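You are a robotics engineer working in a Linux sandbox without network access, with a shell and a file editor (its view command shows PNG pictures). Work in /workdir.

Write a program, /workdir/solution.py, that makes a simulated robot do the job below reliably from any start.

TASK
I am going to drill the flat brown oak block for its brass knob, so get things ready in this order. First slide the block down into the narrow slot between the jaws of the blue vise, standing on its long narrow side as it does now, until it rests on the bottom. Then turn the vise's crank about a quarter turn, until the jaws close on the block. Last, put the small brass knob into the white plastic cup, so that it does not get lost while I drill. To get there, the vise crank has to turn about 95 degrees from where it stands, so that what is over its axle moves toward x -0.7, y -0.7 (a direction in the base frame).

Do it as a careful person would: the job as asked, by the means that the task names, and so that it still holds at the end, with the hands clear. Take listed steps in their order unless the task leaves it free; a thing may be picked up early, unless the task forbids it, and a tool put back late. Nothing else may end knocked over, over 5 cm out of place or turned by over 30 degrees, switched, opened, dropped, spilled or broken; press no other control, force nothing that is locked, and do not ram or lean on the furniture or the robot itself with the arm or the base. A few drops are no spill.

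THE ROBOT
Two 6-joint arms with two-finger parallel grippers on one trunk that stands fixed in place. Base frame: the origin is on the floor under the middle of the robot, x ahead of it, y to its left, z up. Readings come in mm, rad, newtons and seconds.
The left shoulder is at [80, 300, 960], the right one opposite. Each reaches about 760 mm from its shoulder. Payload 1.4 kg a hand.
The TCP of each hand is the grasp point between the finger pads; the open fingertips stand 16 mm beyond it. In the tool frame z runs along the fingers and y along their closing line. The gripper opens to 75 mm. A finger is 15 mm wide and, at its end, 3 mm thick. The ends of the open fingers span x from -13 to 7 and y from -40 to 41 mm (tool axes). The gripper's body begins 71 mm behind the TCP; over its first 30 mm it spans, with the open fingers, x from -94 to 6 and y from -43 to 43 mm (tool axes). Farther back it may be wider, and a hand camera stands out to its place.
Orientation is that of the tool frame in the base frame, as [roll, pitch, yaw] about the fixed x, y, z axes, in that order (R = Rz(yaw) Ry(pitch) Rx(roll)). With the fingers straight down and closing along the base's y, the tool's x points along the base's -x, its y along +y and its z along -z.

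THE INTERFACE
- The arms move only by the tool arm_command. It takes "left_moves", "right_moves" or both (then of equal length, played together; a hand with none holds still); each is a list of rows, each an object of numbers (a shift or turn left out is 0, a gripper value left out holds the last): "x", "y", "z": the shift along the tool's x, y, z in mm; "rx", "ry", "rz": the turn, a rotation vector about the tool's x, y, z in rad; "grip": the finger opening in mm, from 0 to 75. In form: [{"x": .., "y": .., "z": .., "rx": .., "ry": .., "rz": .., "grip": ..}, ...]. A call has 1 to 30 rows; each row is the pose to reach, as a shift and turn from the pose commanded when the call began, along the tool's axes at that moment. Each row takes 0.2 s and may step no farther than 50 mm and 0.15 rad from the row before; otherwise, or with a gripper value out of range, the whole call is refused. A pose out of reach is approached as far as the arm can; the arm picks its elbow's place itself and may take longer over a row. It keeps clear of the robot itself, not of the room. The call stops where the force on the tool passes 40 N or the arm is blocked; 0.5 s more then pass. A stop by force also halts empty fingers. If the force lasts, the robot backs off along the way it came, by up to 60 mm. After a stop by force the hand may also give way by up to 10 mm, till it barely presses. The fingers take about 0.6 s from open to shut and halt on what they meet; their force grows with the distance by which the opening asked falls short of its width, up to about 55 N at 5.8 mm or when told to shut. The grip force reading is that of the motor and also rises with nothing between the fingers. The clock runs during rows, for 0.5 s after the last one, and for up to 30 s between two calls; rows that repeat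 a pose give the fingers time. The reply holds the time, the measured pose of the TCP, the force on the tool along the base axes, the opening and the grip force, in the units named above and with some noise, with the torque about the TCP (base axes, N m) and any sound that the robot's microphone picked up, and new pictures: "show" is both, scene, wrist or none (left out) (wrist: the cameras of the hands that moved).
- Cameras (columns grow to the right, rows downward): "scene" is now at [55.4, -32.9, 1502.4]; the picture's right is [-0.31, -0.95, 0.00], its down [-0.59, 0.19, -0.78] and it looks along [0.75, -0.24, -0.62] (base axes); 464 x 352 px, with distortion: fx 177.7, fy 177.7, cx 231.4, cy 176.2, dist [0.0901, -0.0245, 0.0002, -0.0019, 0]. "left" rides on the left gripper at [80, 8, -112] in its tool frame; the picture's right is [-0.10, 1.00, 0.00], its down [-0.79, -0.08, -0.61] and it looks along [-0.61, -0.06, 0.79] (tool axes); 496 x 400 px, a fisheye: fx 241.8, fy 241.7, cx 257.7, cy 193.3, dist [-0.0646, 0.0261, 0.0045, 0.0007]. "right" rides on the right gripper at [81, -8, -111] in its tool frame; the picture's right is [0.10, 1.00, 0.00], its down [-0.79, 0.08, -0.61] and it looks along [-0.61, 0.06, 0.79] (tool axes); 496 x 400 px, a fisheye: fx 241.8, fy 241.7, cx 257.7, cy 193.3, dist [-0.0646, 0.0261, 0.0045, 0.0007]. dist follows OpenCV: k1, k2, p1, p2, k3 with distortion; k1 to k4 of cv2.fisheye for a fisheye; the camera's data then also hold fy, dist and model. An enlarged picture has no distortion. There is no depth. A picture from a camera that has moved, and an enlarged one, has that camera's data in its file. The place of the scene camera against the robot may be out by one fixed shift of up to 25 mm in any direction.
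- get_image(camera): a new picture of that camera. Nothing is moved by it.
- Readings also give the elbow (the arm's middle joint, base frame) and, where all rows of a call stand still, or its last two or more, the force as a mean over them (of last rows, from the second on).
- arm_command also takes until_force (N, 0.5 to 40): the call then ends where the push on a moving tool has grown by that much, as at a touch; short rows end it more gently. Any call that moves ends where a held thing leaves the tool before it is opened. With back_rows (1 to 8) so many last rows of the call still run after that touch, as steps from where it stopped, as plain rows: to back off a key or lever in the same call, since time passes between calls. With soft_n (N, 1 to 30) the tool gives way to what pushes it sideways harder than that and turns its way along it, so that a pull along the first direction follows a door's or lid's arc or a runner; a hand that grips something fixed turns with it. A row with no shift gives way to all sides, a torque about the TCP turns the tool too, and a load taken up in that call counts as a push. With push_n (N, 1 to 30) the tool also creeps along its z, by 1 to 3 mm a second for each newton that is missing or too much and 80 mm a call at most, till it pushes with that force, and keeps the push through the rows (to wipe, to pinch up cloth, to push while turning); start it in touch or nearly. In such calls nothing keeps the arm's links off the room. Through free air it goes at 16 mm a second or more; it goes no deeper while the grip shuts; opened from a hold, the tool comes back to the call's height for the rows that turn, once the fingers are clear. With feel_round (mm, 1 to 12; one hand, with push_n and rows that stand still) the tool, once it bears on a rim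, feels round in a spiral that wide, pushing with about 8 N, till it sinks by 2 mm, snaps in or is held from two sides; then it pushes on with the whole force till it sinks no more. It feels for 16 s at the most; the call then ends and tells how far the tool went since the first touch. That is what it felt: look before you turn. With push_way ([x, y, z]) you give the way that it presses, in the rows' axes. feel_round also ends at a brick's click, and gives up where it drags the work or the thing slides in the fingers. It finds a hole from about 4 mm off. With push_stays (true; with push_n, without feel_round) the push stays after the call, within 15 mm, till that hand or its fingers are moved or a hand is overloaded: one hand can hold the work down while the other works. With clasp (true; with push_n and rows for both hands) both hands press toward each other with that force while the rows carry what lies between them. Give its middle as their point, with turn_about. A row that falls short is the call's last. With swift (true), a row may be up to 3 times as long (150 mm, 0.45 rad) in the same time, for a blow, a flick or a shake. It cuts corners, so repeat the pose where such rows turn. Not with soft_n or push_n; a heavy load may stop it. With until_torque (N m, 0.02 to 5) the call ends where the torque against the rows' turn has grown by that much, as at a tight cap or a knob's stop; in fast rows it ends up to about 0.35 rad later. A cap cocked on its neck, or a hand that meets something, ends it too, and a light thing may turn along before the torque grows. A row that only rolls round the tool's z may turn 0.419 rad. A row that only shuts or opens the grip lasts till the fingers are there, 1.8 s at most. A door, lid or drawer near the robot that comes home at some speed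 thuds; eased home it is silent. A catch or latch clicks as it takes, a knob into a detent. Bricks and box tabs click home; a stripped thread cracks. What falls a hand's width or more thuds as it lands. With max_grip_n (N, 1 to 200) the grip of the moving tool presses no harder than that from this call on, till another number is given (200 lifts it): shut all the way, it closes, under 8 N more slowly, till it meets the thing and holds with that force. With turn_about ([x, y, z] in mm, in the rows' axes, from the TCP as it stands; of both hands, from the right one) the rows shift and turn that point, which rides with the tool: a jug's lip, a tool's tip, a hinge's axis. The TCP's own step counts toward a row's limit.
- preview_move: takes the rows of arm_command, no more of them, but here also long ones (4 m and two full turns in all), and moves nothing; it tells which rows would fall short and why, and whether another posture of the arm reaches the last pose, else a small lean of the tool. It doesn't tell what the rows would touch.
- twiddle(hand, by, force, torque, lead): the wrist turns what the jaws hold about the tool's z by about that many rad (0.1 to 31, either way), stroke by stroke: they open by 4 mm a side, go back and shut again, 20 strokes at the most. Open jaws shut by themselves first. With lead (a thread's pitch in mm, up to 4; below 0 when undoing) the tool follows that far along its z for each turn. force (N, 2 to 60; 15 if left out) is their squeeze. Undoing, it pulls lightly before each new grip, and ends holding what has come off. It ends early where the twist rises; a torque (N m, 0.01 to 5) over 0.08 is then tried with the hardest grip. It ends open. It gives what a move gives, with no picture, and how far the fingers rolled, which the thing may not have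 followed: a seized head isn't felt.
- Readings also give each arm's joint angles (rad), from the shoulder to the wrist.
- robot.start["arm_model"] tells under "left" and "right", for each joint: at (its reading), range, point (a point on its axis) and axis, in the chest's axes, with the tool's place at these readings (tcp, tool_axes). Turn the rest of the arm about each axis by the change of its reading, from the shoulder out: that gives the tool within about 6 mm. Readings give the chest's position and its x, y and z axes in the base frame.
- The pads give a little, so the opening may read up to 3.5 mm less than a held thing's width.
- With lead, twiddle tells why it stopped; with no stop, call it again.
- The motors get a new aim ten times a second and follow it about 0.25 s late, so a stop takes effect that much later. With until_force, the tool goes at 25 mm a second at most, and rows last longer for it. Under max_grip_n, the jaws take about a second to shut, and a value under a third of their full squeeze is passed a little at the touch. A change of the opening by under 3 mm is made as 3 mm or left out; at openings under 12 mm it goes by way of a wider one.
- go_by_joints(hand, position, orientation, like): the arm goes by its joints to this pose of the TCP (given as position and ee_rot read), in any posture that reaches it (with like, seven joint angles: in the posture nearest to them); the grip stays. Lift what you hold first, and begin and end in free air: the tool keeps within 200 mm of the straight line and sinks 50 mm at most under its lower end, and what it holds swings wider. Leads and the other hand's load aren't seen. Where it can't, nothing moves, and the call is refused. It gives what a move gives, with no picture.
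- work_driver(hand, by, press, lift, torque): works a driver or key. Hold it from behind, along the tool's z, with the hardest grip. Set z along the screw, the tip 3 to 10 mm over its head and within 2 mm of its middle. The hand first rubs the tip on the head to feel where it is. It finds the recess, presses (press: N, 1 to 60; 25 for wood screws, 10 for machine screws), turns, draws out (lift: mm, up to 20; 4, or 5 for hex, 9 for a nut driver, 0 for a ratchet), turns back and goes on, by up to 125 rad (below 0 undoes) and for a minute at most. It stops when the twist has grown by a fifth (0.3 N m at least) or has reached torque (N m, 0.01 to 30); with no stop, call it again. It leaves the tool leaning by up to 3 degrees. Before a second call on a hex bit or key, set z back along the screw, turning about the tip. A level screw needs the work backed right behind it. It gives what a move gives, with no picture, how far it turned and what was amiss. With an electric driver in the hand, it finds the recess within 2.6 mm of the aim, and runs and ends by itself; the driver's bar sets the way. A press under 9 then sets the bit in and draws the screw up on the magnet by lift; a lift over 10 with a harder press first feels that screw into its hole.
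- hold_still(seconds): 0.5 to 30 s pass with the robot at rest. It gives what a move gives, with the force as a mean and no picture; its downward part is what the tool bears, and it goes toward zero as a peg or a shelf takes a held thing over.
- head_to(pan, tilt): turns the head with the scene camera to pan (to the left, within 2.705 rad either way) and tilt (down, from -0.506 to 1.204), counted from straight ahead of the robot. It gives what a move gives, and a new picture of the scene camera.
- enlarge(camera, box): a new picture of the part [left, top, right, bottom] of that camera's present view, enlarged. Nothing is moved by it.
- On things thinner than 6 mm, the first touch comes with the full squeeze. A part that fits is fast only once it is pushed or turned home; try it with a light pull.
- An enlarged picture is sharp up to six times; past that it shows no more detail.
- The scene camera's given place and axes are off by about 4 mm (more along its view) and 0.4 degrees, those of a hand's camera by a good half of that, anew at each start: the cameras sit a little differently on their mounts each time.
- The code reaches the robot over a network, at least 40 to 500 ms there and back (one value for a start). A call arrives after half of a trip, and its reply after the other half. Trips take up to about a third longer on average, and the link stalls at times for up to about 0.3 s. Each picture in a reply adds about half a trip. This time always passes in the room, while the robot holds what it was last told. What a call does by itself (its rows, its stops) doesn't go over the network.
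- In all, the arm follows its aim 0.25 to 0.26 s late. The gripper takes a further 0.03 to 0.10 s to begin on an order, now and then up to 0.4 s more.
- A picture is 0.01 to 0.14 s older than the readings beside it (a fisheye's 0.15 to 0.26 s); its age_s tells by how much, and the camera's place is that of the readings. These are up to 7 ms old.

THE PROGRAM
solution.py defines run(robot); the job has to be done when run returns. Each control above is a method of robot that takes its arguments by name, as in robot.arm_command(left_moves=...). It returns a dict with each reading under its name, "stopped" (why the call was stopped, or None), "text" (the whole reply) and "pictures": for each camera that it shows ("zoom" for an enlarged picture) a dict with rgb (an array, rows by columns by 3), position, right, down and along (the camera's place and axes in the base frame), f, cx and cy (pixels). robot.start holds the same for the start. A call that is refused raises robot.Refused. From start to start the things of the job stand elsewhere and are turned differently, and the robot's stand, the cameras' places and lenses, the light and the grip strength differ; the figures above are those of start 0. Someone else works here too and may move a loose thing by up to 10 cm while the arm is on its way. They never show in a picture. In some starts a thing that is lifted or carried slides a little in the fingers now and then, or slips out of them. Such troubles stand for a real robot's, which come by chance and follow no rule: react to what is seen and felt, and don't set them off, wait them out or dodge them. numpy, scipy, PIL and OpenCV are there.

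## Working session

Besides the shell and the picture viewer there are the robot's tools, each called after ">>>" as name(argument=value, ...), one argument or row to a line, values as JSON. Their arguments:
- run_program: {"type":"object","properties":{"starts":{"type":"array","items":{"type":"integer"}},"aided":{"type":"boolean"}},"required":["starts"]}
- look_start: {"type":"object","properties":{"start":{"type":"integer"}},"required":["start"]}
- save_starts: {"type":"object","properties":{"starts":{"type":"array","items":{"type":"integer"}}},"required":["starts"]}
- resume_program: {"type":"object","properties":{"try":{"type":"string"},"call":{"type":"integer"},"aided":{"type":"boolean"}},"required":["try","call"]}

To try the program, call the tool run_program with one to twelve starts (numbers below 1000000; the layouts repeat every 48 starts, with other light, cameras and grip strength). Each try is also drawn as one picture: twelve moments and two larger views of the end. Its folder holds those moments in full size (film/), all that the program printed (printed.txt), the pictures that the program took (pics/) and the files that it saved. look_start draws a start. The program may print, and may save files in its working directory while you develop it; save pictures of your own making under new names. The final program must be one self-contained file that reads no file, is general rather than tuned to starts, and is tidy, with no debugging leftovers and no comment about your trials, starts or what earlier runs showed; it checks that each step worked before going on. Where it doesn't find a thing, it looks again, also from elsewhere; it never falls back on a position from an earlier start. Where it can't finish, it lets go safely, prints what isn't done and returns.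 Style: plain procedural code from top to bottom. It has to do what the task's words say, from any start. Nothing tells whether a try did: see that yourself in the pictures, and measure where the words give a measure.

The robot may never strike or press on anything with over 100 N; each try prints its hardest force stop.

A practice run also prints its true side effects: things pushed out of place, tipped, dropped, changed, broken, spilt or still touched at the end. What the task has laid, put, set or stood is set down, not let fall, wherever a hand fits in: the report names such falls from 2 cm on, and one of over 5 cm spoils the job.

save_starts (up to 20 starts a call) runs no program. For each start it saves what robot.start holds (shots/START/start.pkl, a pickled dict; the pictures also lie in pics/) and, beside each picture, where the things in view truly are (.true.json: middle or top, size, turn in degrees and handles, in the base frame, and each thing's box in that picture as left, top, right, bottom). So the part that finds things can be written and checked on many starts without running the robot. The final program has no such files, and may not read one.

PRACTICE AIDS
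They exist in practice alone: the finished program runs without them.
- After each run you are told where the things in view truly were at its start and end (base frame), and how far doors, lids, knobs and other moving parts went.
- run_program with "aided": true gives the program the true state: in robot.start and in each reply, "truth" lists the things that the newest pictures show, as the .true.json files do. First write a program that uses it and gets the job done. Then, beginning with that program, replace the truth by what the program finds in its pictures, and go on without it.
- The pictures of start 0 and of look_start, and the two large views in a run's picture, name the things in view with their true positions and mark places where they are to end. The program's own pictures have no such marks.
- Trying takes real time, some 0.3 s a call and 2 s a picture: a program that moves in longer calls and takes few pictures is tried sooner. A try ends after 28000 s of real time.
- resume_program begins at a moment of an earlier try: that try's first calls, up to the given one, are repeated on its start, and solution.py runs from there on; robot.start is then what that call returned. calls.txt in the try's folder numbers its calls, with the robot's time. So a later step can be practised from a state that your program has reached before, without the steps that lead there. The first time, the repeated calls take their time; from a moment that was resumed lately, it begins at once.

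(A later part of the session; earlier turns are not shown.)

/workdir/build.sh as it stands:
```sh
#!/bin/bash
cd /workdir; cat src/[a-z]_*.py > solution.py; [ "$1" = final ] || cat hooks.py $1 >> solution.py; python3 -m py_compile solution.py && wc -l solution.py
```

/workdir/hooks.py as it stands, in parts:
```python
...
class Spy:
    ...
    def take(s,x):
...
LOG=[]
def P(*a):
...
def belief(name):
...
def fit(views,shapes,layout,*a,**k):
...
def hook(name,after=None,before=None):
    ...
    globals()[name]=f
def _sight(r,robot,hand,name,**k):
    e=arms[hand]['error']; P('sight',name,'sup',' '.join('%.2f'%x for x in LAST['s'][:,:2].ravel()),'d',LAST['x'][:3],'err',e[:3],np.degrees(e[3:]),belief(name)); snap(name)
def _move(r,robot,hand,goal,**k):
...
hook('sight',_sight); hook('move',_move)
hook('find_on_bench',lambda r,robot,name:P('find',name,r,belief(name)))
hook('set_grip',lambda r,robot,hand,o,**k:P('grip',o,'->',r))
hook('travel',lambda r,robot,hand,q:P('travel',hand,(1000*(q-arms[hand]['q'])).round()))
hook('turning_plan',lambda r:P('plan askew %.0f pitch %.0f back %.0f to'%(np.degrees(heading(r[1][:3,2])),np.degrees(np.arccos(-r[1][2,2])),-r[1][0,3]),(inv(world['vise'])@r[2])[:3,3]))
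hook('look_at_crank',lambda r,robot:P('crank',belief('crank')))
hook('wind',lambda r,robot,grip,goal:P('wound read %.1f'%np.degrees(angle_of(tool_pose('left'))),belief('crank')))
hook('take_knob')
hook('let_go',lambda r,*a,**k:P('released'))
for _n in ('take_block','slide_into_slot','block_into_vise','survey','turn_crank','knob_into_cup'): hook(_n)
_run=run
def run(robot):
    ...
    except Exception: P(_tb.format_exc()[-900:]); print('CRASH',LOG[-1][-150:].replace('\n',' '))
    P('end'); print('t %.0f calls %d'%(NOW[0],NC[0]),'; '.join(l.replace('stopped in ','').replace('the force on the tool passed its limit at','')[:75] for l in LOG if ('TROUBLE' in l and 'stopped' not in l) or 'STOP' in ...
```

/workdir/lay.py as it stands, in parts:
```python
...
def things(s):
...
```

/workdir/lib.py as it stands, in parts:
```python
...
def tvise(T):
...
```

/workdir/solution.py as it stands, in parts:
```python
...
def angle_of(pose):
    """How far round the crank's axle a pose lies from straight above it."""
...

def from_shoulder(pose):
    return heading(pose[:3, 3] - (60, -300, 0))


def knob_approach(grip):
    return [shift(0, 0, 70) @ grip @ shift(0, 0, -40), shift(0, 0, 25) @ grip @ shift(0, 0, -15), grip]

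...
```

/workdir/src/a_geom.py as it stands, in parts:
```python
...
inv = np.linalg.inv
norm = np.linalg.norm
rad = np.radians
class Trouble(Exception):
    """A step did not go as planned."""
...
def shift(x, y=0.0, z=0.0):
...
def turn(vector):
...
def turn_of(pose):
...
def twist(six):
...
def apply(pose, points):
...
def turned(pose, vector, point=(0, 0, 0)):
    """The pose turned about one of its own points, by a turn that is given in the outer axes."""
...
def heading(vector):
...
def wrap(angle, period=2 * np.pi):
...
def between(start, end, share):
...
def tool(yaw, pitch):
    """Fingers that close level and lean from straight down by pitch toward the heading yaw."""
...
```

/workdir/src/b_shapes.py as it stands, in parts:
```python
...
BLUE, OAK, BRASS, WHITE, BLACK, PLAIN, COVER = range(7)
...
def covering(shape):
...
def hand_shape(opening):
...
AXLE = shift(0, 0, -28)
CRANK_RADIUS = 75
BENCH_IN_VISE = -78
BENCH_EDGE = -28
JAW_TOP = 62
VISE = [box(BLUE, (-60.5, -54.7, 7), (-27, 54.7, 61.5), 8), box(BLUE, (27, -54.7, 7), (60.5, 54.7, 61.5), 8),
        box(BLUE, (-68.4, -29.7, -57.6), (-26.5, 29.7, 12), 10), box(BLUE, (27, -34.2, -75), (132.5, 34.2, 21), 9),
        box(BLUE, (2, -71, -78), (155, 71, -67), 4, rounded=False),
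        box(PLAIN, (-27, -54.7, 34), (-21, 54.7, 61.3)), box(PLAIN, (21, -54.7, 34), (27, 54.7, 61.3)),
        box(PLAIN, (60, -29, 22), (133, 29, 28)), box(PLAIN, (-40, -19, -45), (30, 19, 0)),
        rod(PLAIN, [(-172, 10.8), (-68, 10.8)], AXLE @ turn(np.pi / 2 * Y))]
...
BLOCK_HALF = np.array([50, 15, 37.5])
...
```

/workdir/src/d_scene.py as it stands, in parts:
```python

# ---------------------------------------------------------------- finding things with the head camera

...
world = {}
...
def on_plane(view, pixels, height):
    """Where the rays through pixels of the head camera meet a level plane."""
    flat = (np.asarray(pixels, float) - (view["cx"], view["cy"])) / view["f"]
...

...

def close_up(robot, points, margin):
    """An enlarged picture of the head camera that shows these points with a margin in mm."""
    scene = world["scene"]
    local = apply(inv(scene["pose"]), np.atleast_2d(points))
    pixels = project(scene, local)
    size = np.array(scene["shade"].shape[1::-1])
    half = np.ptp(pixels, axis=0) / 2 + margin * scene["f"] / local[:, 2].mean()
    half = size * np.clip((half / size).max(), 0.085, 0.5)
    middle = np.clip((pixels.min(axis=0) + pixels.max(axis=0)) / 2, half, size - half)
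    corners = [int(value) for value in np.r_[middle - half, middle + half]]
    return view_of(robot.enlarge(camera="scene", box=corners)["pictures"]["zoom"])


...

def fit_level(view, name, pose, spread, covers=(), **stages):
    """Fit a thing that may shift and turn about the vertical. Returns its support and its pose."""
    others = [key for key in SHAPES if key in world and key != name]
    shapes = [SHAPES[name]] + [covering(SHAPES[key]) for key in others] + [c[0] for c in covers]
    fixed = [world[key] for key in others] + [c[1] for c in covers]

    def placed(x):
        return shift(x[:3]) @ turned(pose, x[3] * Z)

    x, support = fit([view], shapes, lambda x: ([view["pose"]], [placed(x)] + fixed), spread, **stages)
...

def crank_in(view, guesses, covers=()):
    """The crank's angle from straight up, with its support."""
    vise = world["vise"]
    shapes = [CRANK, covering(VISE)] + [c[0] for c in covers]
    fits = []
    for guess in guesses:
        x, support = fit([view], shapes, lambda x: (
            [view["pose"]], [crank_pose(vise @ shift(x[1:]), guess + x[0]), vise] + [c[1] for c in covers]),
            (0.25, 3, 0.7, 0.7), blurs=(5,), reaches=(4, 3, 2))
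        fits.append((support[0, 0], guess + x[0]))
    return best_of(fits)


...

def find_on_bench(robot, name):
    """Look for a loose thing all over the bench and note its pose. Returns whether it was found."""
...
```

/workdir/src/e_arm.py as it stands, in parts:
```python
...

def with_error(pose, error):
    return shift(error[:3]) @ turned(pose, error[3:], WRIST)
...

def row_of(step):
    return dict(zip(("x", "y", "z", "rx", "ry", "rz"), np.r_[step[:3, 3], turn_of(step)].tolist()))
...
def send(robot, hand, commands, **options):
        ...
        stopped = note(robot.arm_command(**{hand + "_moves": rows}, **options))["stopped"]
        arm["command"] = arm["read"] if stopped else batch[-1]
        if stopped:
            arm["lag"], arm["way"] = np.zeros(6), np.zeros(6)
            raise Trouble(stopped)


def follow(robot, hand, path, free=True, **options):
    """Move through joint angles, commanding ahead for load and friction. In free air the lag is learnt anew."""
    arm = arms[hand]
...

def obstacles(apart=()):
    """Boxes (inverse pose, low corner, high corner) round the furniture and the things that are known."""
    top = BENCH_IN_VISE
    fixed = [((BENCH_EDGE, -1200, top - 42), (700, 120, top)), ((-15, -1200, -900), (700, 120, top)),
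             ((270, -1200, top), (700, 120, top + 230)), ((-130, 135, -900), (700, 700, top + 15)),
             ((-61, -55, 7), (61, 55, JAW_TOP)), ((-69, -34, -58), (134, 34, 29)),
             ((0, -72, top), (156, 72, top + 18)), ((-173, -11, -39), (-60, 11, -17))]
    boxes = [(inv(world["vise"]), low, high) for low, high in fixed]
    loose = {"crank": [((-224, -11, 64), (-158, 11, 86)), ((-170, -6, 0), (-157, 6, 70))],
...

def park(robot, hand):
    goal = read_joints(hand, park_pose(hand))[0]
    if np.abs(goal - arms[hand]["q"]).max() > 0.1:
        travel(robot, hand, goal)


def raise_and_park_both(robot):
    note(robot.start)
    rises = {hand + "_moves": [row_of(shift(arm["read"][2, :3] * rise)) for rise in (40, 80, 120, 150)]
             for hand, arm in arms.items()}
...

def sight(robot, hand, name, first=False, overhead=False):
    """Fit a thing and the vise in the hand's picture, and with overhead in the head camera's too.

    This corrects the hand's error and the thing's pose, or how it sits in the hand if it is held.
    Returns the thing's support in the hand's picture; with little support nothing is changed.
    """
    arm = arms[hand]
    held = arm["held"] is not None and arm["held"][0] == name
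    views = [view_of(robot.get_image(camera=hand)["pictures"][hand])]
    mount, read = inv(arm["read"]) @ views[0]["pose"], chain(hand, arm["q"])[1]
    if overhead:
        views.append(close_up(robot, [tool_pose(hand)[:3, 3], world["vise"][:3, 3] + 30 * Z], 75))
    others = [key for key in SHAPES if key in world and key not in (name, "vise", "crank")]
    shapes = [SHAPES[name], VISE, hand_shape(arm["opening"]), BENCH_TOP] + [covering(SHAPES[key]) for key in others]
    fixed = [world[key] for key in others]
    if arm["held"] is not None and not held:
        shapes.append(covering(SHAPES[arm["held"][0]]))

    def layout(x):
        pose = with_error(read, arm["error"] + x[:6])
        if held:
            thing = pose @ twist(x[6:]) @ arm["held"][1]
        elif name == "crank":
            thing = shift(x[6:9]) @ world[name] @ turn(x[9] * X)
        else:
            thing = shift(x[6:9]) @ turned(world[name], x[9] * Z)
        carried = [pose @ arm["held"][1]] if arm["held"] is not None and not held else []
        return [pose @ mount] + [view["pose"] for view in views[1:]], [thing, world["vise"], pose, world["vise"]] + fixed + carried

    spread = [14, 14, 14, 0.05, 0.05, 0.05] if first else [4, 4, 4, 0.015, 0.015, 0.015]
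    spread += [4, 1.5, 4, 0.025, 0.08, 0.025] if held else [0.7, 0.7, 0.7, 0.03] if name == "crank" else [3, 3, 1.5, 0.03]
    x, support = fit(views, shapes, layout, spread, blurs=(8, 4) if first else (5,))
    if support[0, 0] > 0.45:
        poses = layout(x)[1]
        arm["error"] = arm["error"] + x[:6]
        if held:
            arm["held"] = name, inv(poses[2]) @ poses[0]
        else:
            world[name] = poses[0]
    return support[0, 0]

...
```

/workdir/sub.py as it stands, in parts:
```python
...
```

```bash
cd /workdir && cp -r src src_v1 && python3 - <<'EOF'
from sub import sub
# ---- scene: eyes, search
sub('d_scene.py','''def close_up(robot, points, margin):
    """An enlarged picture of the head camera that shows these points with a margin in mm."""
    scene = world["scene"]
    local = apply(inv(scene["pose"]), np.atleast_2d(points))
    pixels = project(scene, local)
    size = np.array(scene["shade"].shape[1::-1])
    half = np.ptp(pixels, axis=0) / 2 + margin * scene["f"] / local[:, 2].mean()
    half = size * np.clip((half / size).max(), 0.085, 0.5)
    middle = np.clip((pixels.min(axis=0) + pixels.max(axis=0)) / 2, half, size - half)
    corners = [int(value) for value in np.r_[middle - half, middle + half]]
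    return view_of(robot.enlarge(camera="scene", box=corners)["pictures"]["zoom"])
''','''def close_up(robot, points, margin, eye=None):
    """An enlarged picture that shows these points with a margin in mm, from the head unless another view is given."""
    eye = eye or world["scene"]
    local = apply(inv(eye["pose"]), np.atleast_2d(points))
    pixels = project(eye, local)
    size = np.array(eye["shade"].shape[1::-1])
    half = np.ptp(pixels, axis=0) / 2 + margin * eye["f"] / norm(local, axis=1).mean()
    half = size * np.clip((half / size).max(), 0.085, 0.5)
    middle = np.clip((pixels.min(axis=0) + pixels.max(axis=0)) / 2, half, size - half)
    corners = [int(value) for value in np.r_[middle - half, middle + half]]
    view = view_of(robot.enlarge(camera=eye.get("hand", "scene"), box=corners)["pictures"]["zoom"])
    view["pose"] = eye.get("correction", np.eye(4)) @ view["pose"]
    return view
''')
sub('d_scene.py','"""Where the rays through pixels of the head camera meet a level plane."""','"""Where the rays through pixels meet a level plane."""')
s=open('src/d_scene.py').read()
s=s[:s.index('def find_on_bench')]+'''def search_bench(robot, name, eye=None, parts=1):
    """Look for a loose thing all over the bench, in so many close-ups, and note its pose. Returns whether it was found."""
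    world.pop(name, None)
    look, size, height = {"block": (OAK, 70, 35), "knob": (BRASS, 28, 13), "cup": (WHITE, 90, 50)}[name]
    (near, right), (far, left) = WORK_AREA
    cuts = np.linspace(left, right, parts + 1)
    found = []
    for strip in zip(cuts, cuts[1:]):
        corners = apply(world["vise"], [(x, y, BENCH_IN_VISE + 40) for x in (near, far) for y in strip])
        for spot in spots(close_up(robot, corners, 10, eye), look, size, bench_height() + height, in_work_area, 5):
            if best_of(found)[0] < 0.8:
                found.append(thing_in(close_up(robot, spot, 100, eye), name, spot))
    support, pose = best_of(found)
    if support > 0.65:
        world[name] = pose
    return name in world
'''
open('src/d_scene.py','w').write(s)
sub('d_scene.py','''    others = [key for key in SHAPES if key in world and key != name]
    shapes = [SHAPES[name]] + [covering(SHAPES[key]) for key in others] + [c[0] for c in covers]
    fixed = [world[key] for key in others] + [c[1] for c in covers]

    def placed(x):
        return shift(x[:3]) @ turned(pose, x[3] * Z)
''','''    others = [key for key in SHAPES if key in world and key != name]
    shapes = [SHAPES[name]] + [covering(SHAPES[key]) for key in others]
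    fixed = [world[key] for key in others]

    def placed(x):
        return shift(x[:3]) @ turned(pose, x[3] * Z * has_heading(name, pose))
''')
sub('d_scene.py','def fit_level(view, name, pose, spread, covers=(), **stages):','''def has_heading(name, pose):
    return name not in ("knob", "cup") or abs(pose[2, 2]) < 0.9


def fit_level(view, name, pose, spread, **stages):''')
sub('d_scene.py','''def crank_in(view, guesses, covers=()):
    """The crank's angle from straight up, with its support."""
    vise = world["vise"]
    shapes = [CRANK, covering(VISE)] + [c[0] for c in covers]
    fits = []
    for guess in guesses:
        x, support = fit([view], shapes, lambda x: (
            [view["pose"]], [crank_pose(vise @ shift(x[1:]), guess + x[0]), vise] + [c[1] for c in covers]),
            (0.25, 3, 0.7, 0.7), blurs=(5,), reaches=(4, 3, 2))
        fits.append((support[0, 0], guess + x[0]))
    return best_of(fits)
''','''def crank_in(view, guess):
    """The support for the crank near this angle from straight up, and its angle."""
    def layout(x):
        return [view["pose"]], [crank_pose(world["vise"] @ shift(x[1:]), guess + x[0]), world["vise"]]

    x, support = fit([view], [CRANK, covering(VISE)], layout, (0.25, 3, 0.7, 0.7), blurs=(5,), reaches=(4, 3, 2))
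    return support[0, 0], guess + x[0]
''')
sub('d_scene.py','finding things with the head camera','finding things')

# ---- arm
sub('e_arm.py','''        arm["command"] = arm["read"] if stopped else batch[-1]
        if stopped:
            arm["lag"], arm["way"] = np.zeros(6), np.zeros(6)
            raise Trouble(stopped)
''','''        arm["command"] = arm["read"] if stopped else batch[-1]
        if stopped:
            arm["lag"], arm["way"] = np.zeros(6), np.zeros(6)
        if arm["held"] and (arm["opening"] < 8 or "left the tool" in (stopped or "")):
            raise Trouble(f"the {forget_held(hand)} has slipped out of the fingers")
        if stopped:
            raise Trouble(stopped)
''')
sub('e_arm.py','''def row_of(step):''','''def forget_held(hand):
    name, seat = arms[hand]["held"]
    arms[hand]["held"], world[name] = None, tool_pose(hand) @ seat
    return name


def row_of(step):''')
s=open('src/e_arm.py').read()
s=s[:s.index('def sight(')]+'''def sight(robot, hand, name, first=False, overhead=False):
    """Fit a thing and the vise in the hand's picture, and with overhead in the head camera's too.

    This corrects the hand's error and the thing's pose, or how it sits in the hand if it is held.
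    Returns whether the thing was seen about where it was expected; if not, nothing is changed.
    """
    arm = arms[hand]
    carried, seat = arm["held"] or (None, None)
    views = [view_of(robot.get_image(camera=hand)["pictures"][hand])]
    mount, read = inv(arm["read"]) @ views[0]["pose"], chain(hand, arm["q"])[1]
    if overhead:
        views.append(close_up(robot, [tool_pose(hand)[:3, 3], world["vise"][:3, 3] + 30 * Z], 75))
    others = [key for key in ("block", "knob", "cup") if key != name and (key in world or key == carried)]
    shapes = [SHAPES[name], VISE, hand_shape(arm["opening"]), BENCH_TOP] + [covering(SHAPES[key]) for key in others]

    def layout(x):
        pose = with_error(read, arm["error"] + x[:6])
        if name == carried:
            thing = pose @ twist(x[6:]) @ seat
        elif name == "crank":
            thing = shift(x[6:9]) @ world[name] @ turn(x[9] * X)
        else:
            thing = shift(x[6:9]) @ turned(world[name], x[9] * Z * has_heading(name, world[name]))
        rest = [pose @ seat if key == carried else world[key] for key in others]
        return [pose @ mount] + [view["pose"] for view in views[1:]], [thing, world["vise"], pose, world["vise"]] + rest

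    spread = [14, 14, 14, 0.05, 0.05, 0.05] if first else [4, 4, 4, 0.015, 0.015, 0.015]
    if name == carried:
        spread += [6, 1.5, 6, 0.025, 0.2, 0.025] if first else [4, 1.5, 4, 0.025, 0.08, 0.025]
    else:
        spread += [0.7, 0.7, 0.7, 0.03] if name == "crank" else [3, 3, 1.5, 0.03]
    x, support = fit(views, shapes, layout, spread, blurs=(8, 4) if first else (5,))
    cameras, poses = layout(x)
    vise_shows = np.sum(outline(views[0], shapes, inv(cameras[0]) @ np.array(poses))["body"] == 1) > 30
    thing, vise = support[:, 0].mean(), support[0, 1]
    if (thing < 0.6 or vise < 0.4) if vise_shows else thing < 0.7:
        return False
    arm["error"] = arm["error"] + x[:6]
    if name == carried:
        arm["held"] = name, inv(poses[2]) @ poses[0]
    else:
        world[name] = poses[0]
    return True


def must_see(robot, hand, name, first=False, overhead=False):
    if not (sight(robot, hand, name, first, overhead) or sight(robot, hand, name, True, overhead)):
        raise Trouble(f"the {name} is not where it was")


def close_in(robot, hand, name, poses, opening):
    """Bring the open hand through three poses that are given from a thing, and look at the thing from each."""
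    far, near, last = poses
    set_grip(robot, hand, opening)
    travel(robot, hand, joints_for(hand, world[name] @ far)[0])
    must_see(robot, hand, name, first=True)
    move(robot, hand, world[name] @ near)
    must_see(robot, hand, name)
    for _ in range(3):
        move(robot, hand, world[name] @ last, step=12, within=1.5, tries=3)
        must_see(robot, hand, name)
        if norm((inv(world[name] @ last) @ tool_pose(hand))[:3, 3]) < 2.2:
            break


def eye_over_bench(robot, swing):
    """Hold the right hand high over the bench. Returns its camera's view, placed by the vise if that shows."""
    toward = heading(apply(world["vise"], (120, -280, 0)) - (60, -300, 0)) + swing
    pose = shift(60, -300, bench_height() + 230) @ turn(toward * Z) @ shift(430) @ tool(-swing, 0.15)
    travel(robot, "right", joints_for("right", pose)[0])
    view = view_of(robot.get_image(camera="right")["pictures"]["right"])

    def correction(x):
        return with_error(arms["right"]["read"], x) @ inv(arms["right"]["read"])

    x, support = fit([view], [VISE], lambda x: ([correction(x) @ view["pose"]], [world["vise"]]), [14] * 3 + [0.05] * 3)
    x = x if support[0, 0] > 0.4 else arms["right"]["error"]
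    return dict(view, pose=correction(x) @ view["pose"], correction=correction(x), hand="right")


def find_on_bench(robot, name):
    """Look for a loose thing with the head, again more closely, and then with the hand from two sides."""
    if search_bench(robot, name) or search_bench(robot, name, parts=3):
        return
    found = any(search_bench(robot, name, eye_over_bench(robot, swing), parts=3) for swing in (-0.3, 0.3))
    park(robot, "right")
    if not found:
        raise Trouble(f"the {name} is not to be seen")
'''
open('src/e_arm.py','w').write(s)
sub('e_arm.py','''def park(robot, hand):
    goal = read_joints(hand, park_pose(hand))[0]
    if np.abs(goal - arms[hand]["q"]).max() > 0.1:
        travel(robot, hand, goal)
''','''def is_parked(hand):
    return norm((arms[hand]["read"] - park_pose(hand))[:3, 3]) < 60


def park(robot, hand):
    if not is_parked(hand):
        travel(robot, hand, read_joints(hand, park_pose(hand))[0])


def withdraw(robot, hand, rise, back):
    """Take the hand up, then back along its fingers, and park it."""
    start = tool_pose(hand)
    raised = shift(rise * Z) @ start @ shift(0, 0, -0.3 * rise)
    poses = [between(start, raised, share) for share in (0.25, 0.5, 0.75, 1)]
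    poses += [raised @ shift(0, 0, -share * back) for share in (0.15, 0.35, 0.65, 1)]
    follow(robot, hand, [joints_for(hand, pose)[0] for pose in poses])
    park(robot, hand)
''')
EOF
cat > src/f_block.py <<'EOF'


# ---------------------------------------------------------------- holding things in the right hand

WEIGHTS = {"block": 1.5, "knob": 0.8}


def held_pose():
    return tool_pose("right") @ arms["right"]["held"][1]


def bear(share):
    """Allow for the hand taking up (1) or being relieved of (-1) the weight of what it holds."""
    arm = arms["right"]
    name, seat = arm["held"]
    arm["lag"] = arm["lag"] + force_lag("right", arm["q"], seat[:3, 3], share * WEIGHTS[name] * Z)


def grasp(robot, name, narrowest, widest):
    arm = arms["right"]
    if not narrowest < set_grip(robot, "right", 0, max_grip_n=200) < widest:
        raise Trouble(f"the fingers did not close on the {name}")
    pose, thing = tool_pose("right"), world.pop(name)
    if name == "block":
        thing = turned(thing, wrap(heading(pose[:3, 1]) - heading(thing[:3, 1])) * Z)
    seat = inv(pose) @ thing
    seat[1, 3] = 0
    arm["held"], arm["taken at"] = (name, seat), pose @ seat
    bear(1)


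def carry(robot, goal, **options):
    move(robot, "right", goal @ inv(arms["right"]["held"][1]), **options)


def set_down(robot, place):
    """Lower the held thing onto its place until that bears it."""
    carry(robot, shift(5 * Z) @ place, step=8, within=2)
    bear(-1)
    carry(robot, shift(-3 * Z) @ place, step=3, tries=1, free=False)


def let_go(robot, opening=55):
    open_fingers(robot, "right", opening)
    forget_held("right")


# ---------------------------------------------------------------- the block

END_GRIP = shift(-44, 0, 31.5)


def ends_of(block):
    """The standing block's two level frames, x along its length."""
    return [shift(block[:3, 3]) @ turn((heading(block[:3, 0]) + half) * Z) for half in (0, np.pi)]


def in_slot(short, height, across=0.0):
    """The block's pose so far short of the slot's middle and so high over its floor."""
    return world["vise"] @ shift(across, -short, BLOCK_HALF[2] + height) @ turn(np.pi / 2 * Z)


def slot_grip():
    """The tool's pose on the block with which the arm reaches the slot: level, on the top strip of the near end."""
    grips = [END_GRIP @ tool(0, rad(pitch)) for pitch in (88, 92, 96, 100)]
    return max(grips, key=lambda grip: min(joints_for("right", in_slot(5, 0) @ grip)[1], 16))


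def approach_of(grip):
    """Poses relative to the block on the way to a grip: two to look from, and the grip."""
    if grip[2, 2] > -0.2:
        return [shift(-85, 0, 35) @ grip, shift(-45, 0, 3) @ grip, grip]
    return [shift(0, 0, 55) @ grip @ shift(0, 0, -45), shift(0, 0, 20) @ grip @ shift(0, 0, -30), grip]


def opening_for(grip):
    return min(75, 58 + 40 * abs(heading(grip[:3, 2])))


def grip_leeway(block, grip):
    poses = [block @ pose for pose in approach_of(grip)] + [shift(25 * Z) @ block @ grip]
    return leeway("right", poses, obstacles(["block"]), opening=opening_for(grip))


def block_room(poses):
    """How far the standing block stays from the vise and the other things at these poses."""
    corners = [(x, y, -20) for x in (-50, -25, 0, 25, 50) for y in (-15, 15)]
    return gap(np.vstack([apply(pose, corners) for pose in poses]), obstacles(["block"], bench=False)).min()


def slanting_grip():
    """The rating of the best slanting grip on the block's top, the block's frame for it, and the grip."""
    grips = [(-np.inf, None, None)]
    for end, askew, pitch, back in itertools.product(ends_of(world["block"]), rad((0, 10, -10, 20, -20, 30, -30)),
                                                     rad((20, 30, 40, 48, 55, 62)), (0, 12, 25, 38)):
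        grip = shift(-back, 0, 22) @ tool(askew, pitch)
        if joints_for("right", end @ grip)[1] > 5:
            grips.append((min(grip_leeway(end, grip), 20) - 30 * abs(askew) - 0.05 * back, end, grip))
    return best_of(grips)


def turning_place(end, grip):
    """Where to set the block down from a slanting grip so that the level grip fits."""
    vise, level, boxes = world["vise"], slot_grip(), obstacles(["block"])
    square = turned(grip, -heading(grip[:3, 2]) * Z)
    here = inv(vise) @ end
    places = []
    for along, yaw in itertools.product(np.arange(-380, -140, 20), rad((-10, 5, 20, 35, 45))):
        place = vise @ shift(30, along, here[2, 3]) @ turn(yaw * Z)
        way = [shift(20 * Z) @ between(end, place, share) for share in (0.25, 0.5, 0.75)] + [place]
        room = min(grip_leeway(place, level), grip_leeway(place, square) + 5, block_room(way),
                   leeway("right", [pose @ square for pose in way], boxes) + 10)
        places.append((min(room, 25) - 0.03 * abs(along - here[1, 3]) - 4 * norm(turn_of(inv(end) @ place)), place))
    return best_of(places)[1]


def take_block(robot, end, grip):
    world["block"] = end
    close_in(robot, "right", "block", approach_of(grip), opening_for(grip))
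    grasp(robot, "block", 26, 33)


def turn_block(robot, end, grip):
    """Lift the block a little and stand it so that one end faces the arm."""
    place = turning_place(end, grip)
    take_block(robot, end, grip)
    carry(robot, shift(20 * Z) @ ends_of(held_pose())[0], step=10, tries=1)
    carry(robot, shift(20 * Z) @ place, step=18, tries=1)
    must_see(robot, "right", "block", overhead=True)
    set_down(robot, place)
    let_go(robot)
    withdraw(robot, "right", 50, 30)


def pushing_plan():
    """The block's frame, and the closed hand's poses from it, that swing the block's +x end away from the arm."""
    plans = []
    for end, pitch in itertools.product(ends_of(world["block"]), rad((45, 52, 60))):
        radial = wrap(from_shoulder(end) - heading(end[:3, 0]))
        side = np.sign(radial)
        swung = [turned(np.eye(4), side * angle * Z, (-22, 0, 0)) for angle in rad((0, 15, 30, 45))]
        hand = shift(0, 0, -10) @ tool(radial, pitch) @ shift(5, 0, -16)
        start = shift(38, -side * 32) @ hand
        approach = [shift(0, 0, 50) @ start @ shift(0, 0, -45), shift(0, 0, 15) @ start @ shift(0, 0, -20), start]
        stroke = [shift(apply(pose, (38, -side * 15, 0))) @ hand for pose in swung]
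        room = min(leeway("right", [end @ pose for pose in approach + stroke], obstacles(["block"]), opening=0),
                   block_room([end @ pose for pose in swung]))
        plans.append((min(room, 15) - 10 * abs(radial), end, approach, stroke))
    return best_of(plans)


def push_block_round(robot):
    """Swing a block that stands broadside to the arm, with a low push of the fingertips near one end."""
    rating, world["block"], approach, stroke = pushing_plan()
    if rating < -18:
        raise Trouble("the block can't be reached where it stands")
    close_in(robot, "right", "block", approach, 0)
    path = [world["block"] @ pose for pose in approach[-1:] + stroke]
    follow(robot, "right", [joints_for("right", between(a, b, share))[0] for a, b in zip(path, path[1:])
                            for share in (0.25, 0.5, 0.75, 1)], free=False)
    move(robot, "right", path[1], step=10, tries=1)
    withdraw(robot, "right", 70, 20)


def nearest_reach(least, height):
    """How far short of the slot's middle the held block has to stay at this height."""
    grip = inv(arms["right"]["held"][1])
    return next((short for short in range(least, 80, 2) if joints_for("right", in_slot(short, height, 2) @ grip)[1] > 4), 80)


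def align_in_slot(robot, least, height, across, within):
    for _ in range(4):
        goal = in_slot(nearest_reach(least, height), height, across)
        carry(robot, goal, step=10, within=within / 2)
        must_see(robot, "right", "block", overhead=True)
        corners = apply(inv(goal) @ held_pose(), [(x, 0, -BLOCK_HALF[2]) for x in (-50, 50)])
        if np.abs(corners[:, 1]).max() < within:
            return
    if np.abs(corners[:, 1]).max() > 2 * within:
        raise Trouble("the block can't be lined up with the slot")


def slide_into_slot(robot):
    """Carry the held block over the slot and lower it along the fixed jaw to the bottom."""
    start = ends_of(held_pose())[0]
    over = in_slot(110, JAW_TOP + 14)
    carry(robot, shift(0, 0, 40) @ start, step=12, tries=1)
    carry(robot, shift(0, 0, over[2, 3] - start[2, 3]) @ start, step=20, tries=1)
    carry(robot, over, step=20)
    must_see(robot, "right", "block", first=True, overhead=True)
    align_in_slot(robot, 35, JAW_TOP + 10, 0, 2.5)
    align_in_slot(robot, 20, 40, 0, 3)
    align_in_slot(robot, 0, 12, 3, 3)
    short = nearest_reach(0, 0)
    carry(robot, in_slot(short, 5, 7), step=3, tries=1, free=False)
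    bear(-1)
    for depth in (3, 6, 9):
        carry(robot, in_slot(short, -depth, 7), step=3, tries=1, free=False)
        must_see(robot, "right", "block", overhead=True)
        if (inv(in_slot(0, 0)) @ held_pose())[2, 3] < 2.5:
            break
    let_go(robot)
    withdraw(robot, "right", 20, 70)


def block_is_in_slot(robot):
    """Whether the head camera sees the block standing on the bottom of the slot."""
    view = close_up(robot, world["vise"][:3, 3] + 30 * Z, 110)
    support, pose = best_of(fit_level(view, "block", in_slot(short, 0, 3), (4, 4, 2, 0.04)) for short in (0, 15, 30))
    along, across, height = (inv(in_slot(0, 0)) @ pose)[:3, 3]
    if support < 0.7 or abs(along) > 45 or abs(across) > 10 or abs(height) > 6:
        return False
    world["block"] = pose
    return True


def block_into_vise(robot):
    """One go at the block: stand it in the slot, or else make it easier to take. Returns whether it is in."""
    if block_is_in_slot(robot):
        return True
    find_on_bench(robot, "block")
    if abs(world["block"][2, 2]) < 0.9:
        raise Trouble("the block has fallen over")
    grip = slot_grip()
    end = max(ends_of(world["block"]), key=lambda end: grip_leeway(end, grip))
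    if grip_leeway(end, grip) > 15:
        take_block(robot, end, grip)
        slide_into_slot(robot)
        return block_is_in_slot(robot)
    rating, end, grip = slanting_grip()
    if rating > 0 or rating > pushing_plan()[0] + 10:
        turn_block(robot, end, grip)
    else:
        push_block_round(robot)
    return False
EOF
python3 - <<'EOF'
import sys; sys.path.insert(0,'/workdir')
from sub import sub
sub('e_arm.py','''def obstacles(apart=()):
    """Boxes (inverse pose, low corner, high corner) round the furniture and the things that are known."""
    top = BENCH_IN_VISE
    fixed = [((BENCH_EDGE, -1200, top - 42), (700, 120, top)), ((-15, -1200, -900), (700, 120, top)),
             ((270, -1200, top), (700, 120, top + 230)), ((-130, 135, -900), (700, 700, top + 15)),
             ((-61, -55, 7), (61, 55, JAW_TOP)), ((-69, -34, -58), (134, 34, 29)),
             ((0, -72, top), (156, 72, top + 18)), ((-173, -11, -39), (-60, 11, -17))]
''','''def obstacles(apart=(), bench=True):
    """Boxes (inverse pose, low corner, high corner) round the furniture and the things that are known."""
    top = BENCH_IN_VISE
    fixed = [((-61, -55, 7), (61, 55, JAW_TOP)), ((-69, -34, -58), (134, 34, 29)),
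             ((0, -72, top), (156, 72, top + 18)), ((-173, -11, -39), (-60, 11, -17))]
    if bench:
        fixed += [((BENCH_EDGE, -1200, top - 42), (700, 120, top)), ((-15, -1200, -900), (700, 120, top)),
                  ((270, -1200, top), (700, 120, top + 230)), ((-130, 135, -900), (700, 700, top + 15))]
''')
sub('e_arm.py','''def with_error(pose, error):''','''def from_shoulder(pose):
    """The heading from the right shoulder to a pose."""
    return heading(pose[:3, 3] - (60, -300, 0))


def with_error(pose, error):''')
sub('e_arm.py','toward = heading(apply(world["vise"], (120, -280, 0)) - (60, -300, 0)) + swing','toward = from_shoulder(world["vise"] @ shift(120, -280)) + swing')
EOF
cat > src/g_crank.py <<'EOF'


# ---------------------------------------------------------------- the crank

CRANK_TURN, CRANK_SLACK = rad(95), rad(6)
CRANK_PULL, CRANK_DRAG = 24, 3
HANDLE = shift(-196, 0, CRANK_RADIUS)


def look_at_crank(robot):
    """Note the crank's pose as the head camera sees it, and return its angle from straight up."""
    for margin in (50, 110):
        view = close_up(robot, apply(world["vise"], [(-190, -90, -110), (-190, 90, 60)]), margin)
        support, angle = best_of(crank_in(view, guess) for guess in rad(np.arange(-180, 180, 30)))
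        if support > 0.6:
            world["crank"] = crank_pose(world["vise"], angle)
            return wrap(angle)
    raise Trouble("the crank is not to be seen")


def hand_angle():
    """How far round the crank's axle the left hand is from straight above it."""
    _, y, z = (inv(world["vise"] @ AXLE) @ tool_pose("left"))[:3, 3]
    return np.arctan2(-y, z)


def crank_grip(start, end):
    """The left tool's pose on the crank, fingers along the handle, that the arm can keep through the turn."""
    boxes = obstacles(["crank"])
    grips = []
    for pitch, roll in itertools.product(rad((75, 68, 60)), rad((-35, -45, -55))):
        grip = HANDLE @ turn(roll * X) @ tool(0, pitch)
        poses = [crank_pose(world["vise"], angle) @ grip for angle in np.linspace(start, end, 5)]
        poses += [poses[0] @ shift(0, 0, -60), poses[-1] @ shift(0, 0, -60)]
        fold = max(joints_for("left", pose)[0][2] for pose in poses)
        grips.append((min(leeway("left", poses, boxes, opening=50), 200 * (2.95 - fold), 20), grip))
    return best_of(grips)[1]


def lead_handle(robot, grip, angles, shares):
    """Lead the handle through these angles, with these shares of the pull along it and of the lean into its drag."""
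    path = []
    for angle, share in np.broadcast(angles, shares):
        crank = crank_pose(world["vise"], angle)
        q = joints_for("left", crank @ grip)[0]
        path.append(q + force_lag("left", q, (0, 0, 0), -share * crank[:3, :3] @ (CRANK_PULL, CRANK_DRAG, 0)))
    follow(robot, "left", path, free=False)


def wind(robot, grip, goal):
    """Turn the gripped crank on. A steady pull takes up the spindle's play, so that the jaw follows without jumping."""
    start = hand_angle()
    end = max(start, goal - rad(2))
    ramp = np.linspace(0, 1, 7)
    lead_handle(robot, grip, start, ramp[1:])
    lead_handle(robot, grip, np.linspace(start, end, int((end - start) / rad(1.6)) + 2)[1:], 1)
    lead_handle(robot, grip, end, ramp[-2::-1])


def nudge(robot, grip, goal):
    """Push a shaking crank on in short steps, with its handle loose between the fingers."""
    aim = hand_angle()
    while aim < goal + rad(10) and hand_angle() < goal - rad(8):
        lead_handle(robot, grip, aim + rad(np.arange(1, 7)), 0)
        aim += rad(6)


def turn_crank(robot, goal):
    """One go at the crank, unless it is there already. Returns whether it has reached the goal angle."""
    arm, angle = arms["left"], look_at_crank(robot)
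    if wrap(goal - angle) < CRANK_SLACK:
        return True
    grip = crank_grip(angle, goal)
    close_in(robot, "left", "crank", [grip @ shift(0, 0, -back) for back in (95, 50, 0)], 60)
    if not 17 < set_grip(robot, "left", 0, max_grip_n=200) < 25:
        raise Trouble("the fingers did not close on the crank's handle")
    grip, lag = inv(crank_pose(world["vise"], hand_angle())) @ tool_pose("left"), arm["lag"]
    for _ in range(4):
        try:
            wind(robot, grip, goal)
            break
        except Trouble as stop:
            arm["lag"] = lag
            if "blocked" not in str(stop):
                open_fingers(robot, "left", 29)
                nudge(robot, grip, goal)
                break
    open_fingers(robot, "left", 55)
    world["crank"] = crank_pose(world["vise"], hand_angle())
    move(robot, "left", shift(-70 * world["vise"][:3, 0]) @ tool_pose("left"), step=12, tries=1)
    park(robot, "left")
    return wrap(goal - look_at_crank(robot)) < CRANK_SLACK
EOF
cat > src/h_knob.py <<'EOF'


# ---------------------------------------------------------------- the knob

PINCH = np.array([3, 0, 12])
KNOB_OPENING, CUP_OPENING = 56, 42


def knob_approach(grip):
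    return [shift(0, 0, 70) @ grip @ shift(0, 0, -40), shift(0, 0, 25) @ grip @ shift(0, 0, -15), shift(0, 0, 4) @ grip]


def knob_grip():
    """The tool's pose, from the knob, that pinches its thick part: as steep as the arm can reach."""
    knob = world["knob"]
    grips = []
    for askew, pitch in itertools.product(rad((0, 15, -15, 30, -30, 45, -45)), rad((25, 32, 39, 46, 52))):
        grip = shift(0, 0, -6) @ tool(from_shoulder(knob) + askew, pitch) @ shift(-PINCH)
        poses = [knob @ pose for pose in knob_approach(grip) + [grip]]
        room = min(leeway("right", poses, obstacles(["knob"]), fingers=False),
                   leeway("right", poses, obstacles(["knob"], bench=False), opening=KNOB_OPENING))
        grips.append((min(room, 22) - 10 * abs(askew) - 5 * pitch, grip))
    rating, grip = best_of(grips)
    if rating < -10:
        raise Trouble("the knob can't be gripped where it is")
    return grip


def take_knob(robot):
    grip = knob_grip()
    close_in(robot, "right", "knob", knob_approach(grip), KNOB_OPENING)
    move(robot, "right", world["knob"] @ grip, step=8, within=1.5, free=False)
    must_see(robot, "right", "knob")
    grasp(robot, "knob", 15, 36)
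    move(robot, "right", shift(25 * Z) @ tool_pose("right"), step=8, tries=1)


def room_in_cup(pose):
    """How far the hand stays from the cup's wall, for a pose from the cup's middle."""
    balls = hand_balls("right", CUP_OPENING)
    x, y, z = apply(pose, balls[:, :3]).T
    wall = np.clip(z, -50, 50)
    return (np.hypot(np.hypot(x, y) - 39 - 0.06 * wall, z - wall) - balls[:, 3]).min()


def cup_entry():
    """The tool's poses, from the cup, over the rim and as deep inside as the hand fits."""
    cup, boxes = world["cup"], obstacles(["cup"])
    entries = []
    for pitch, ahead in itertools.product(rad(np.arange(20, 91, 5)), (0, 5, 10)):
        over = shift(0, 0, 50 + 30) @ turn(from_shoulder(cup) * Z) @ shift(ahead) @ tool(0, pitch) @ shift(-PINCH)
        if room_in_cup(over) > 8:
            poses = (shift(0, 0, -depth) @ over for depth in range(0, 100, 4))
            inside = list(itertools.takewhile(lambda pose: room_in_cup(pose) > 7, poses))[-1]
            room = leeway("right", [cup @ over, cup @ inside], boxes)
            if room > 5:
                entries.append((2 * min(room, 15) - inside[2, 3] - 0.3 * ahead, (over, inside)))
    if not entries:
        raise Trouble("the cup is out of reach")
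    return best_of(entries)[1]


def lower_into_cup(robot):
    over, inside = cup_entry()
    start, goal = tool_pose("right"), world["cup"] @ over
    before = shift(-70 * turn(from_shoulder(goal) * Z)[:3, 0] + 15 * Z) @ goal
    if leeway("right", [between(start, before, share) for share in (0.2, 0.4, 0.6, 0.8)], obstacles(), opening=35) < 20:
        raised = before.copy()
        raised[:3, 3] = start[0, 3], start[1, 3], before[2, 3] + 15
        move(robot, "right", raised, step=18, tries=1)
    move(robot, "right", before, step=18)
    must_see(robot, "right", "cup", first=True)
    over, inside = cup_entry()
    move(robot, "right", world["cup"] @ over, step=15, within=2)
    must_see(robot, "right", "cup")
    move(robot, "right", world["cup"] @ between(over, inside, 0.6), step=8, within=2)
    move(robot, "right", world["cup"] @ inside, step=6, tries=1)
    if norm((held_pose() - world["cup"])[:2, 3]) > 22:
        raise Trouble("the knob is not over the cup's opening")
    bear(-1)
    let_go(robot, CUP_OPENING)
    move(robot, "right", shift(15 * Z) @ world["cup"] @ over, step=10, tries=1)
    move(robot, "right", before, tries=1)
    park(robot, "right")


def knob_is_in_cup(robot):
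    """Whether the knob was last known within the cup's rim, and is not to be seen on the bench."""
    last = world.pop("knob", None)
    find_on_bench(robot, "cup")
    if last is None or norm((last - world["cup"])[:2, 3]) > 35 or search_bench(robot, "knob"):
        return False
    world["knob"] = last
    return True


def knob_into_cup(robot):
    """One go at the knob, unless it is in the cup already. Returns whether it is in."""
    if knob_is_in_cup(robot):
        return True
    if not arms["right"]["held"]:
        find_on_bench(robot, "knob")
        take_knob(robot)
    lower_into_cup(robot)
    return knob_is_in_cup(robot)
EOF
cat > src/z_run.py <<'EOF'


# ---------------------------------------------------------------- the job

def put_back(robot):
    """Set what the right hand holds down where it was taken from."""
    place, here = arms["right"]["taken at"], held_pose()
    near = norm((here - place)[:2, 3]) < 40 or here[2, 3] < place[2, 3] + 35
    height = place[2, 3] + 20 if near else in_slot(0, JAW_TOP + 14)[2, 3]
    for pose in (here, place):
        goal = shift(0, 0, height - pose[2, 3]) @ pose @ inv(arms["right"]["held"][1])
        while joints_for("right", goal)[1] < 0:
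            goal = shift(-5 * world["vise"][:3, 1]) @ goal
        move(robot, "right", goal, step=15, tries=1)
    set_down(robot, place)
    let_go(robot)


def clear_hands(robot, keep):
    """Back out of the work and park. The hand sets down what it holds unless that is the thing to keep."""
    for hand, arm in arms.items():
        if arm["held"] and arm["held"][0] != keep:
            put_back(robot)
        if not is_parked(hand):
            if not arm["held"]:
                open_fingers(robot, hand, max(arm["opening"], 50))
            withdraw(robot, hand, 40 if hand == "right" else 0, 70)
        if not arm["held"]:
            arm["error"] = np.zeros(6)


def recover(robot, keep=None):
    for _ in range(3):
        try:
            return clear_hands(robot, keep)
        except (Trouble, robot.Refused) as trouble:
            print("While clearing the hands:", trouble)


def persist(robot, step, tries):
    """Repeat a step until it reports success."""
    for left in range(tries - 1, -1, -1):
        try:
            if step(robot):
                return True
        except (Trouble, robot.Refused) as trouble:
            print("Trouble:", trouble)
            recover(robot, keep="knob" if left else None)
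    return False


def survey(robot):
    raise_and_park_both(robot)
    find_vise(robot)
    world["crank goal"] = look_at_crank(robot) + CRANK_TURN
    for name in ("cup", "knob"):
        search_bench(robot, name)
    return True


def run(robot):
    note(robot.start)
    for arm in arms.values():
        arm["command"] = arm["read"]
    steps = [("the block is not in the vise", block_into_vise, 9),
             ("the crank is not turned", lambda robot: turn_crank(robot, world["crank goal"]), 4),
             ("the knob is not in the cup", knob_into_cup, 6)]
    if persist(robot, survey, 3):
        while steps and persist(robot, *steps[0][1:]):
            steps.pop(0)
    undone = [complaint for complaint, _, _ in steps]
    if not undone and not block_is_in_slot(robot):
        undone = ["the block is no longer in the vise"]
    print("Not done: " + ", ".join(undone) + "." if undone else "Done.")
EOF
python3 - <<'EOF'
import sys; sys.path.insert(0,'/workdir')
from sub import sub
sub('e_arm.py','''    note(robot.start)
    rises =''','''    if is_parked("left") and is_parked("right"):
        return
    rises =''')
sub('/workdir/hooks.py','''def _sight(r,robot,hand,name,**k):
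    e=arms[hand]['error']; P('sight',name,''','''def _sight(r,robot,hand,name,*a,**k):
    e=arms[hand]['error']; P('sight' if r else 'NOSIGHT',name,''')
sub('/workdir/hooks.py',"hook('find_on_bench',lambda r,robot,name:P('find',name,r,belief(name)))","hook('search_bench',lambda r,robot,name,*a,**k:P('find',name,r,belief(name)))\nhook('block_is_in_slot',lambda r,robot:P('inslot',r,'%.2f'%LAST['s'][0,0],belief('block')))\nhook('push_block_round',None,lambda robot:P('PUSH'))")
sub('/workdir/hooks.py',"hook('turning_plan',lambda r:P('plan askew %.0f pitch %.0f back %.0f to'%(np.degrees(heading(r[1][:3,2])),np.degrees(np.arccos(-r[1][2,2])),-r[1][0,3]),(inv(world['vise'])@r[2])[:3,3]))","hook('turning_place',lambda r,e,g:P('plan askew %.0f pitch %.0f back %.0f to'%(np.degrees(heading(g[:3,2])),np.degrees(np.arccos(-g[2,2])),-g[0,3]),(inv(world['vise'])@r)[:3,3]))")
sub('/workdir/hooks.py',"np.degrees(angle_of(tool_pose('left')))","np.degrees(hand_angle())")
sub('/workdir/hooks.py',"'knob_into_cup'): hook(_n)","'knob_into_cup','turn_block','lower_into_cup','clear_hands'): hook(_n)")
sub('/workdir/hooks.py',"""print('t %.0f calls %d'%(NOW[0],NC[0]),'; '.join(l.replace('stopped in ','').replace('the force on the tool passed its limit at','')[:75] for l in LOG if ('TROUBLE' in l and 'stopped' not in l) or 'STOP' in l)[:500])""","""print('t %.0f calls %d'%(NOW[0],NC[0]),'; '.join(l.replace('stopped in ','').replace('the force on the tool passed its limit at','')[:75] for l in LOG if 'STOP' in l)[:300])""")
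EOF
cat > t5.py <<'EOF'
from lib import *
from lay import things
for s in range(36):
    T=things(s); world.clear(); V=world['vise']=tvise(T); world['crank']=crank_pose(V,0); b=T['oak block']; world['block']=shift(b['centre'])@turn(rad(b['yaw'])*Z)
    for n,k in (('knob','cabinet knob'),('cup','oil measuring cup')):
        if k in T: world[n]=shift(T[k]['centre'])
    g=slot_grip(); lw=max(grip_leeway(e,g) for e in ends_of(world['block'])); t=time.time()
    print(s,'p%.0f'%np.degrees(np.arccos(-g[2,2])),'r%.0f'%(joints_for('right',in_slot(5,0)@g)[1]),'lev %.0f'%lw,end=' ')
    if lw<=15:
        r,e,gr=slanting_grip(); pp=pushing_plan()
        print('slant %.0f push %.0f'%(r,pp[0]),'y%.0f'%np.degrees(heading(pp[1][:3,0])),end=' ')
        if gr is not None:
            pl=turning_place(e,gr); r=inv(V)@pl
            print('ask %.0f p%.0f lee %.0f'%(np.degrees(heading(gr[:3,2])),np.degrees(np.arccos(-gr[2,2])),grip_leeway(e,gr)),'lev %.0f'%(grip_leeway(pl,g)),end=' ')
    if 'knob' in world:
        world['block']=in_slot(0,0); kg=knob_grip(); o,i=cup_entry(); print('| knob p%.0f cup p%.0f depth %.0f'%(np.degrees(np.arccos(-kg[2,2])),np.degrees(np.arccos(-o[2,2])),50-apply(i,PINCH)[2]),end='')
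    print()
EOF
./build.sh && python3 t5.py
```

```text
1425 solution.py
0 p88 r67 lev -16 slant 20 push 7 y57 ask 0 p55 lee 26 lev 36 | knob p32 cup p65 depth 2
1 p88 r52 lev -16 slant 11 push 6 y69 ask -10 p55 lee 17 lev 36 | knob p25 cup p55 depth 10
2 p88 r67 lev -16 slant 20 push 9 y38 ask 0 p40 lee 46 lev 36 | knob p25 cup p60 depth 6
3 p88 r94 lev -16 slant 20 push 1 y31 ask 0 p48 lee 38 lev 36 | knob p52 cup p35 depth 14
4 p100 r-10 lev 13 slant 8 push 6 y-13 ask 20 p62 lee 19 lev 23 | knob p46 cup p60 depth 6
5 p88 r94 lev -16 slant 20 push 9 y46 ask 0 p40 lee 31 lev 36 | knob p25 cup p60 depth 6
6 p88 r52 lev -146 slant 20 push 4 y72 ask 0 p55 lee 33 lev 36 | knob p25 cup p45 depth 14
7 p88 r52 lev 13 slant 19 push 6 y-34 ask 0 p62 lee 21 lev 42 | knob p39 cup p45 depth 14
8 p88 r52 lev -16 slant 20 push 6 y42 ask 0 p55 lee 31 lev 36 | knob p52 cup p45 depth 14
9 p88 r52 lev 36 | knob p25 cup p65 depth 2
10 p96 r21 lev -16 slant 20 push 13 y24 ask 0 p40 lee 31 lev 11 | knob p25 cup p60 depth 6
11 p88 r67 lev -207 slant -26 push -1 y89 ask -20 p62 lee -16 lev 14 | knob p32 cup p35 depth 14
12 p88 r52 lev 37 | knob p46 cup p45 depth 14
13 p88 r94 lev -16 slant 20 push 8 y49 ask 0 p30 lee 41 lev 36 
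14 p88 r52 lev 22 | knob p32 cup p35 depth 14
15 p88 r52 lev -204 slant 4 push 2 y90 ask -30 p55 lee 21 lev 36 | knob p25 cup p60 depth 6
16 p88 r52 lev 37 | knob p25 cup p35 depth 14
17 p88 r67 lev -200 slant 15 push 3 y75 ask -10 p62 lee 26 lev 36 | knob p25 cup p60 depth 6
18 p88 r52 lev -16 slant 20 push 12 y34 ask 0 p48 lee 34 lev 36 | knob p25 cup p75 depth -2
19 p96 r21 lev -16 slant 20 push 10 y45 ask 0 p40 lee 46 lev 11 | knob p25 cup p50 depth 10
20 p88 r94 lev 26 | knob p25 cup p35 depth 14
21 p96 r21 lev -16 slant 20 push 9 y48 ask 0 p48 lee 21 lev 24 | knob p25 cup p60 depth 6
22 p88 r94 lev -16 slant 4 push -14 y45 ask 0 p40 lee 4 lev 36 | knob p46 cup p45 depth 14
23 p88 r52 lev -16 slant 14 push 3 y45 ask 0 p62 lee 16 lev 42 | knob p46 cup p50 depth 10
24 p100 r-10 lev -115 slant 14 push 4 y90 ask -10 p62 lee 26 lev 27 | knob p32 cup p70 depth 2
25 p88 r67 lev 35 | knob p25 cup p50 depth 10
26 p100 r-10 lev -188 slant 4 push 2 y99 ask -30 p55 lee 25 lev 16 | knob p32 cup p65 depth 2
27 p88 r94 lev -170 slant 14 push 4 y73 ask -10 p48 lee 20 lev 36 | knob p39 cup p35 depth 14
28 p88 r52 lev -16 slant 15 push 6 y68 ask 0 p62 lee 17 lev 36 | knob p25 cup p65 depth 6
29 p88 r52 lev -16 slant 18 push 6 y65 ask 0 p55 lee 18 lev 36 | knob p25 cup p60 depth 6
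30 p88 r67 lev -209 slant -17 push -4 y-71 ask 30 p62 lee -1 lev 36 | knob p52 cup p35 depth 14
31 p88 r52 lev -16 slant 20 push 8 y57 ask 0 p48 lee 31 lev 36 | knob p46 cup p50 depth 10
32 p88 r52 lev -105 slant 8 push 2 y81 ask -20 p62 lee 26 lev 36 | knob p25 cup p55 depth 10
33 p88 r52 lev -181 slant 15 push 3 y76 ask -10 p40 lee 26 lev 35 
34 p88 r94 lev -16 slant 18 push -5 y45 ask 0 p55 lee 21 lev 36 | knob p46 cup p55 depth 10
35 p88 r52 lev -12 slant 20 push 13 y28 ask 0 p40 lee 44 lev 36 | knob p25 cup p65 depth 6
```

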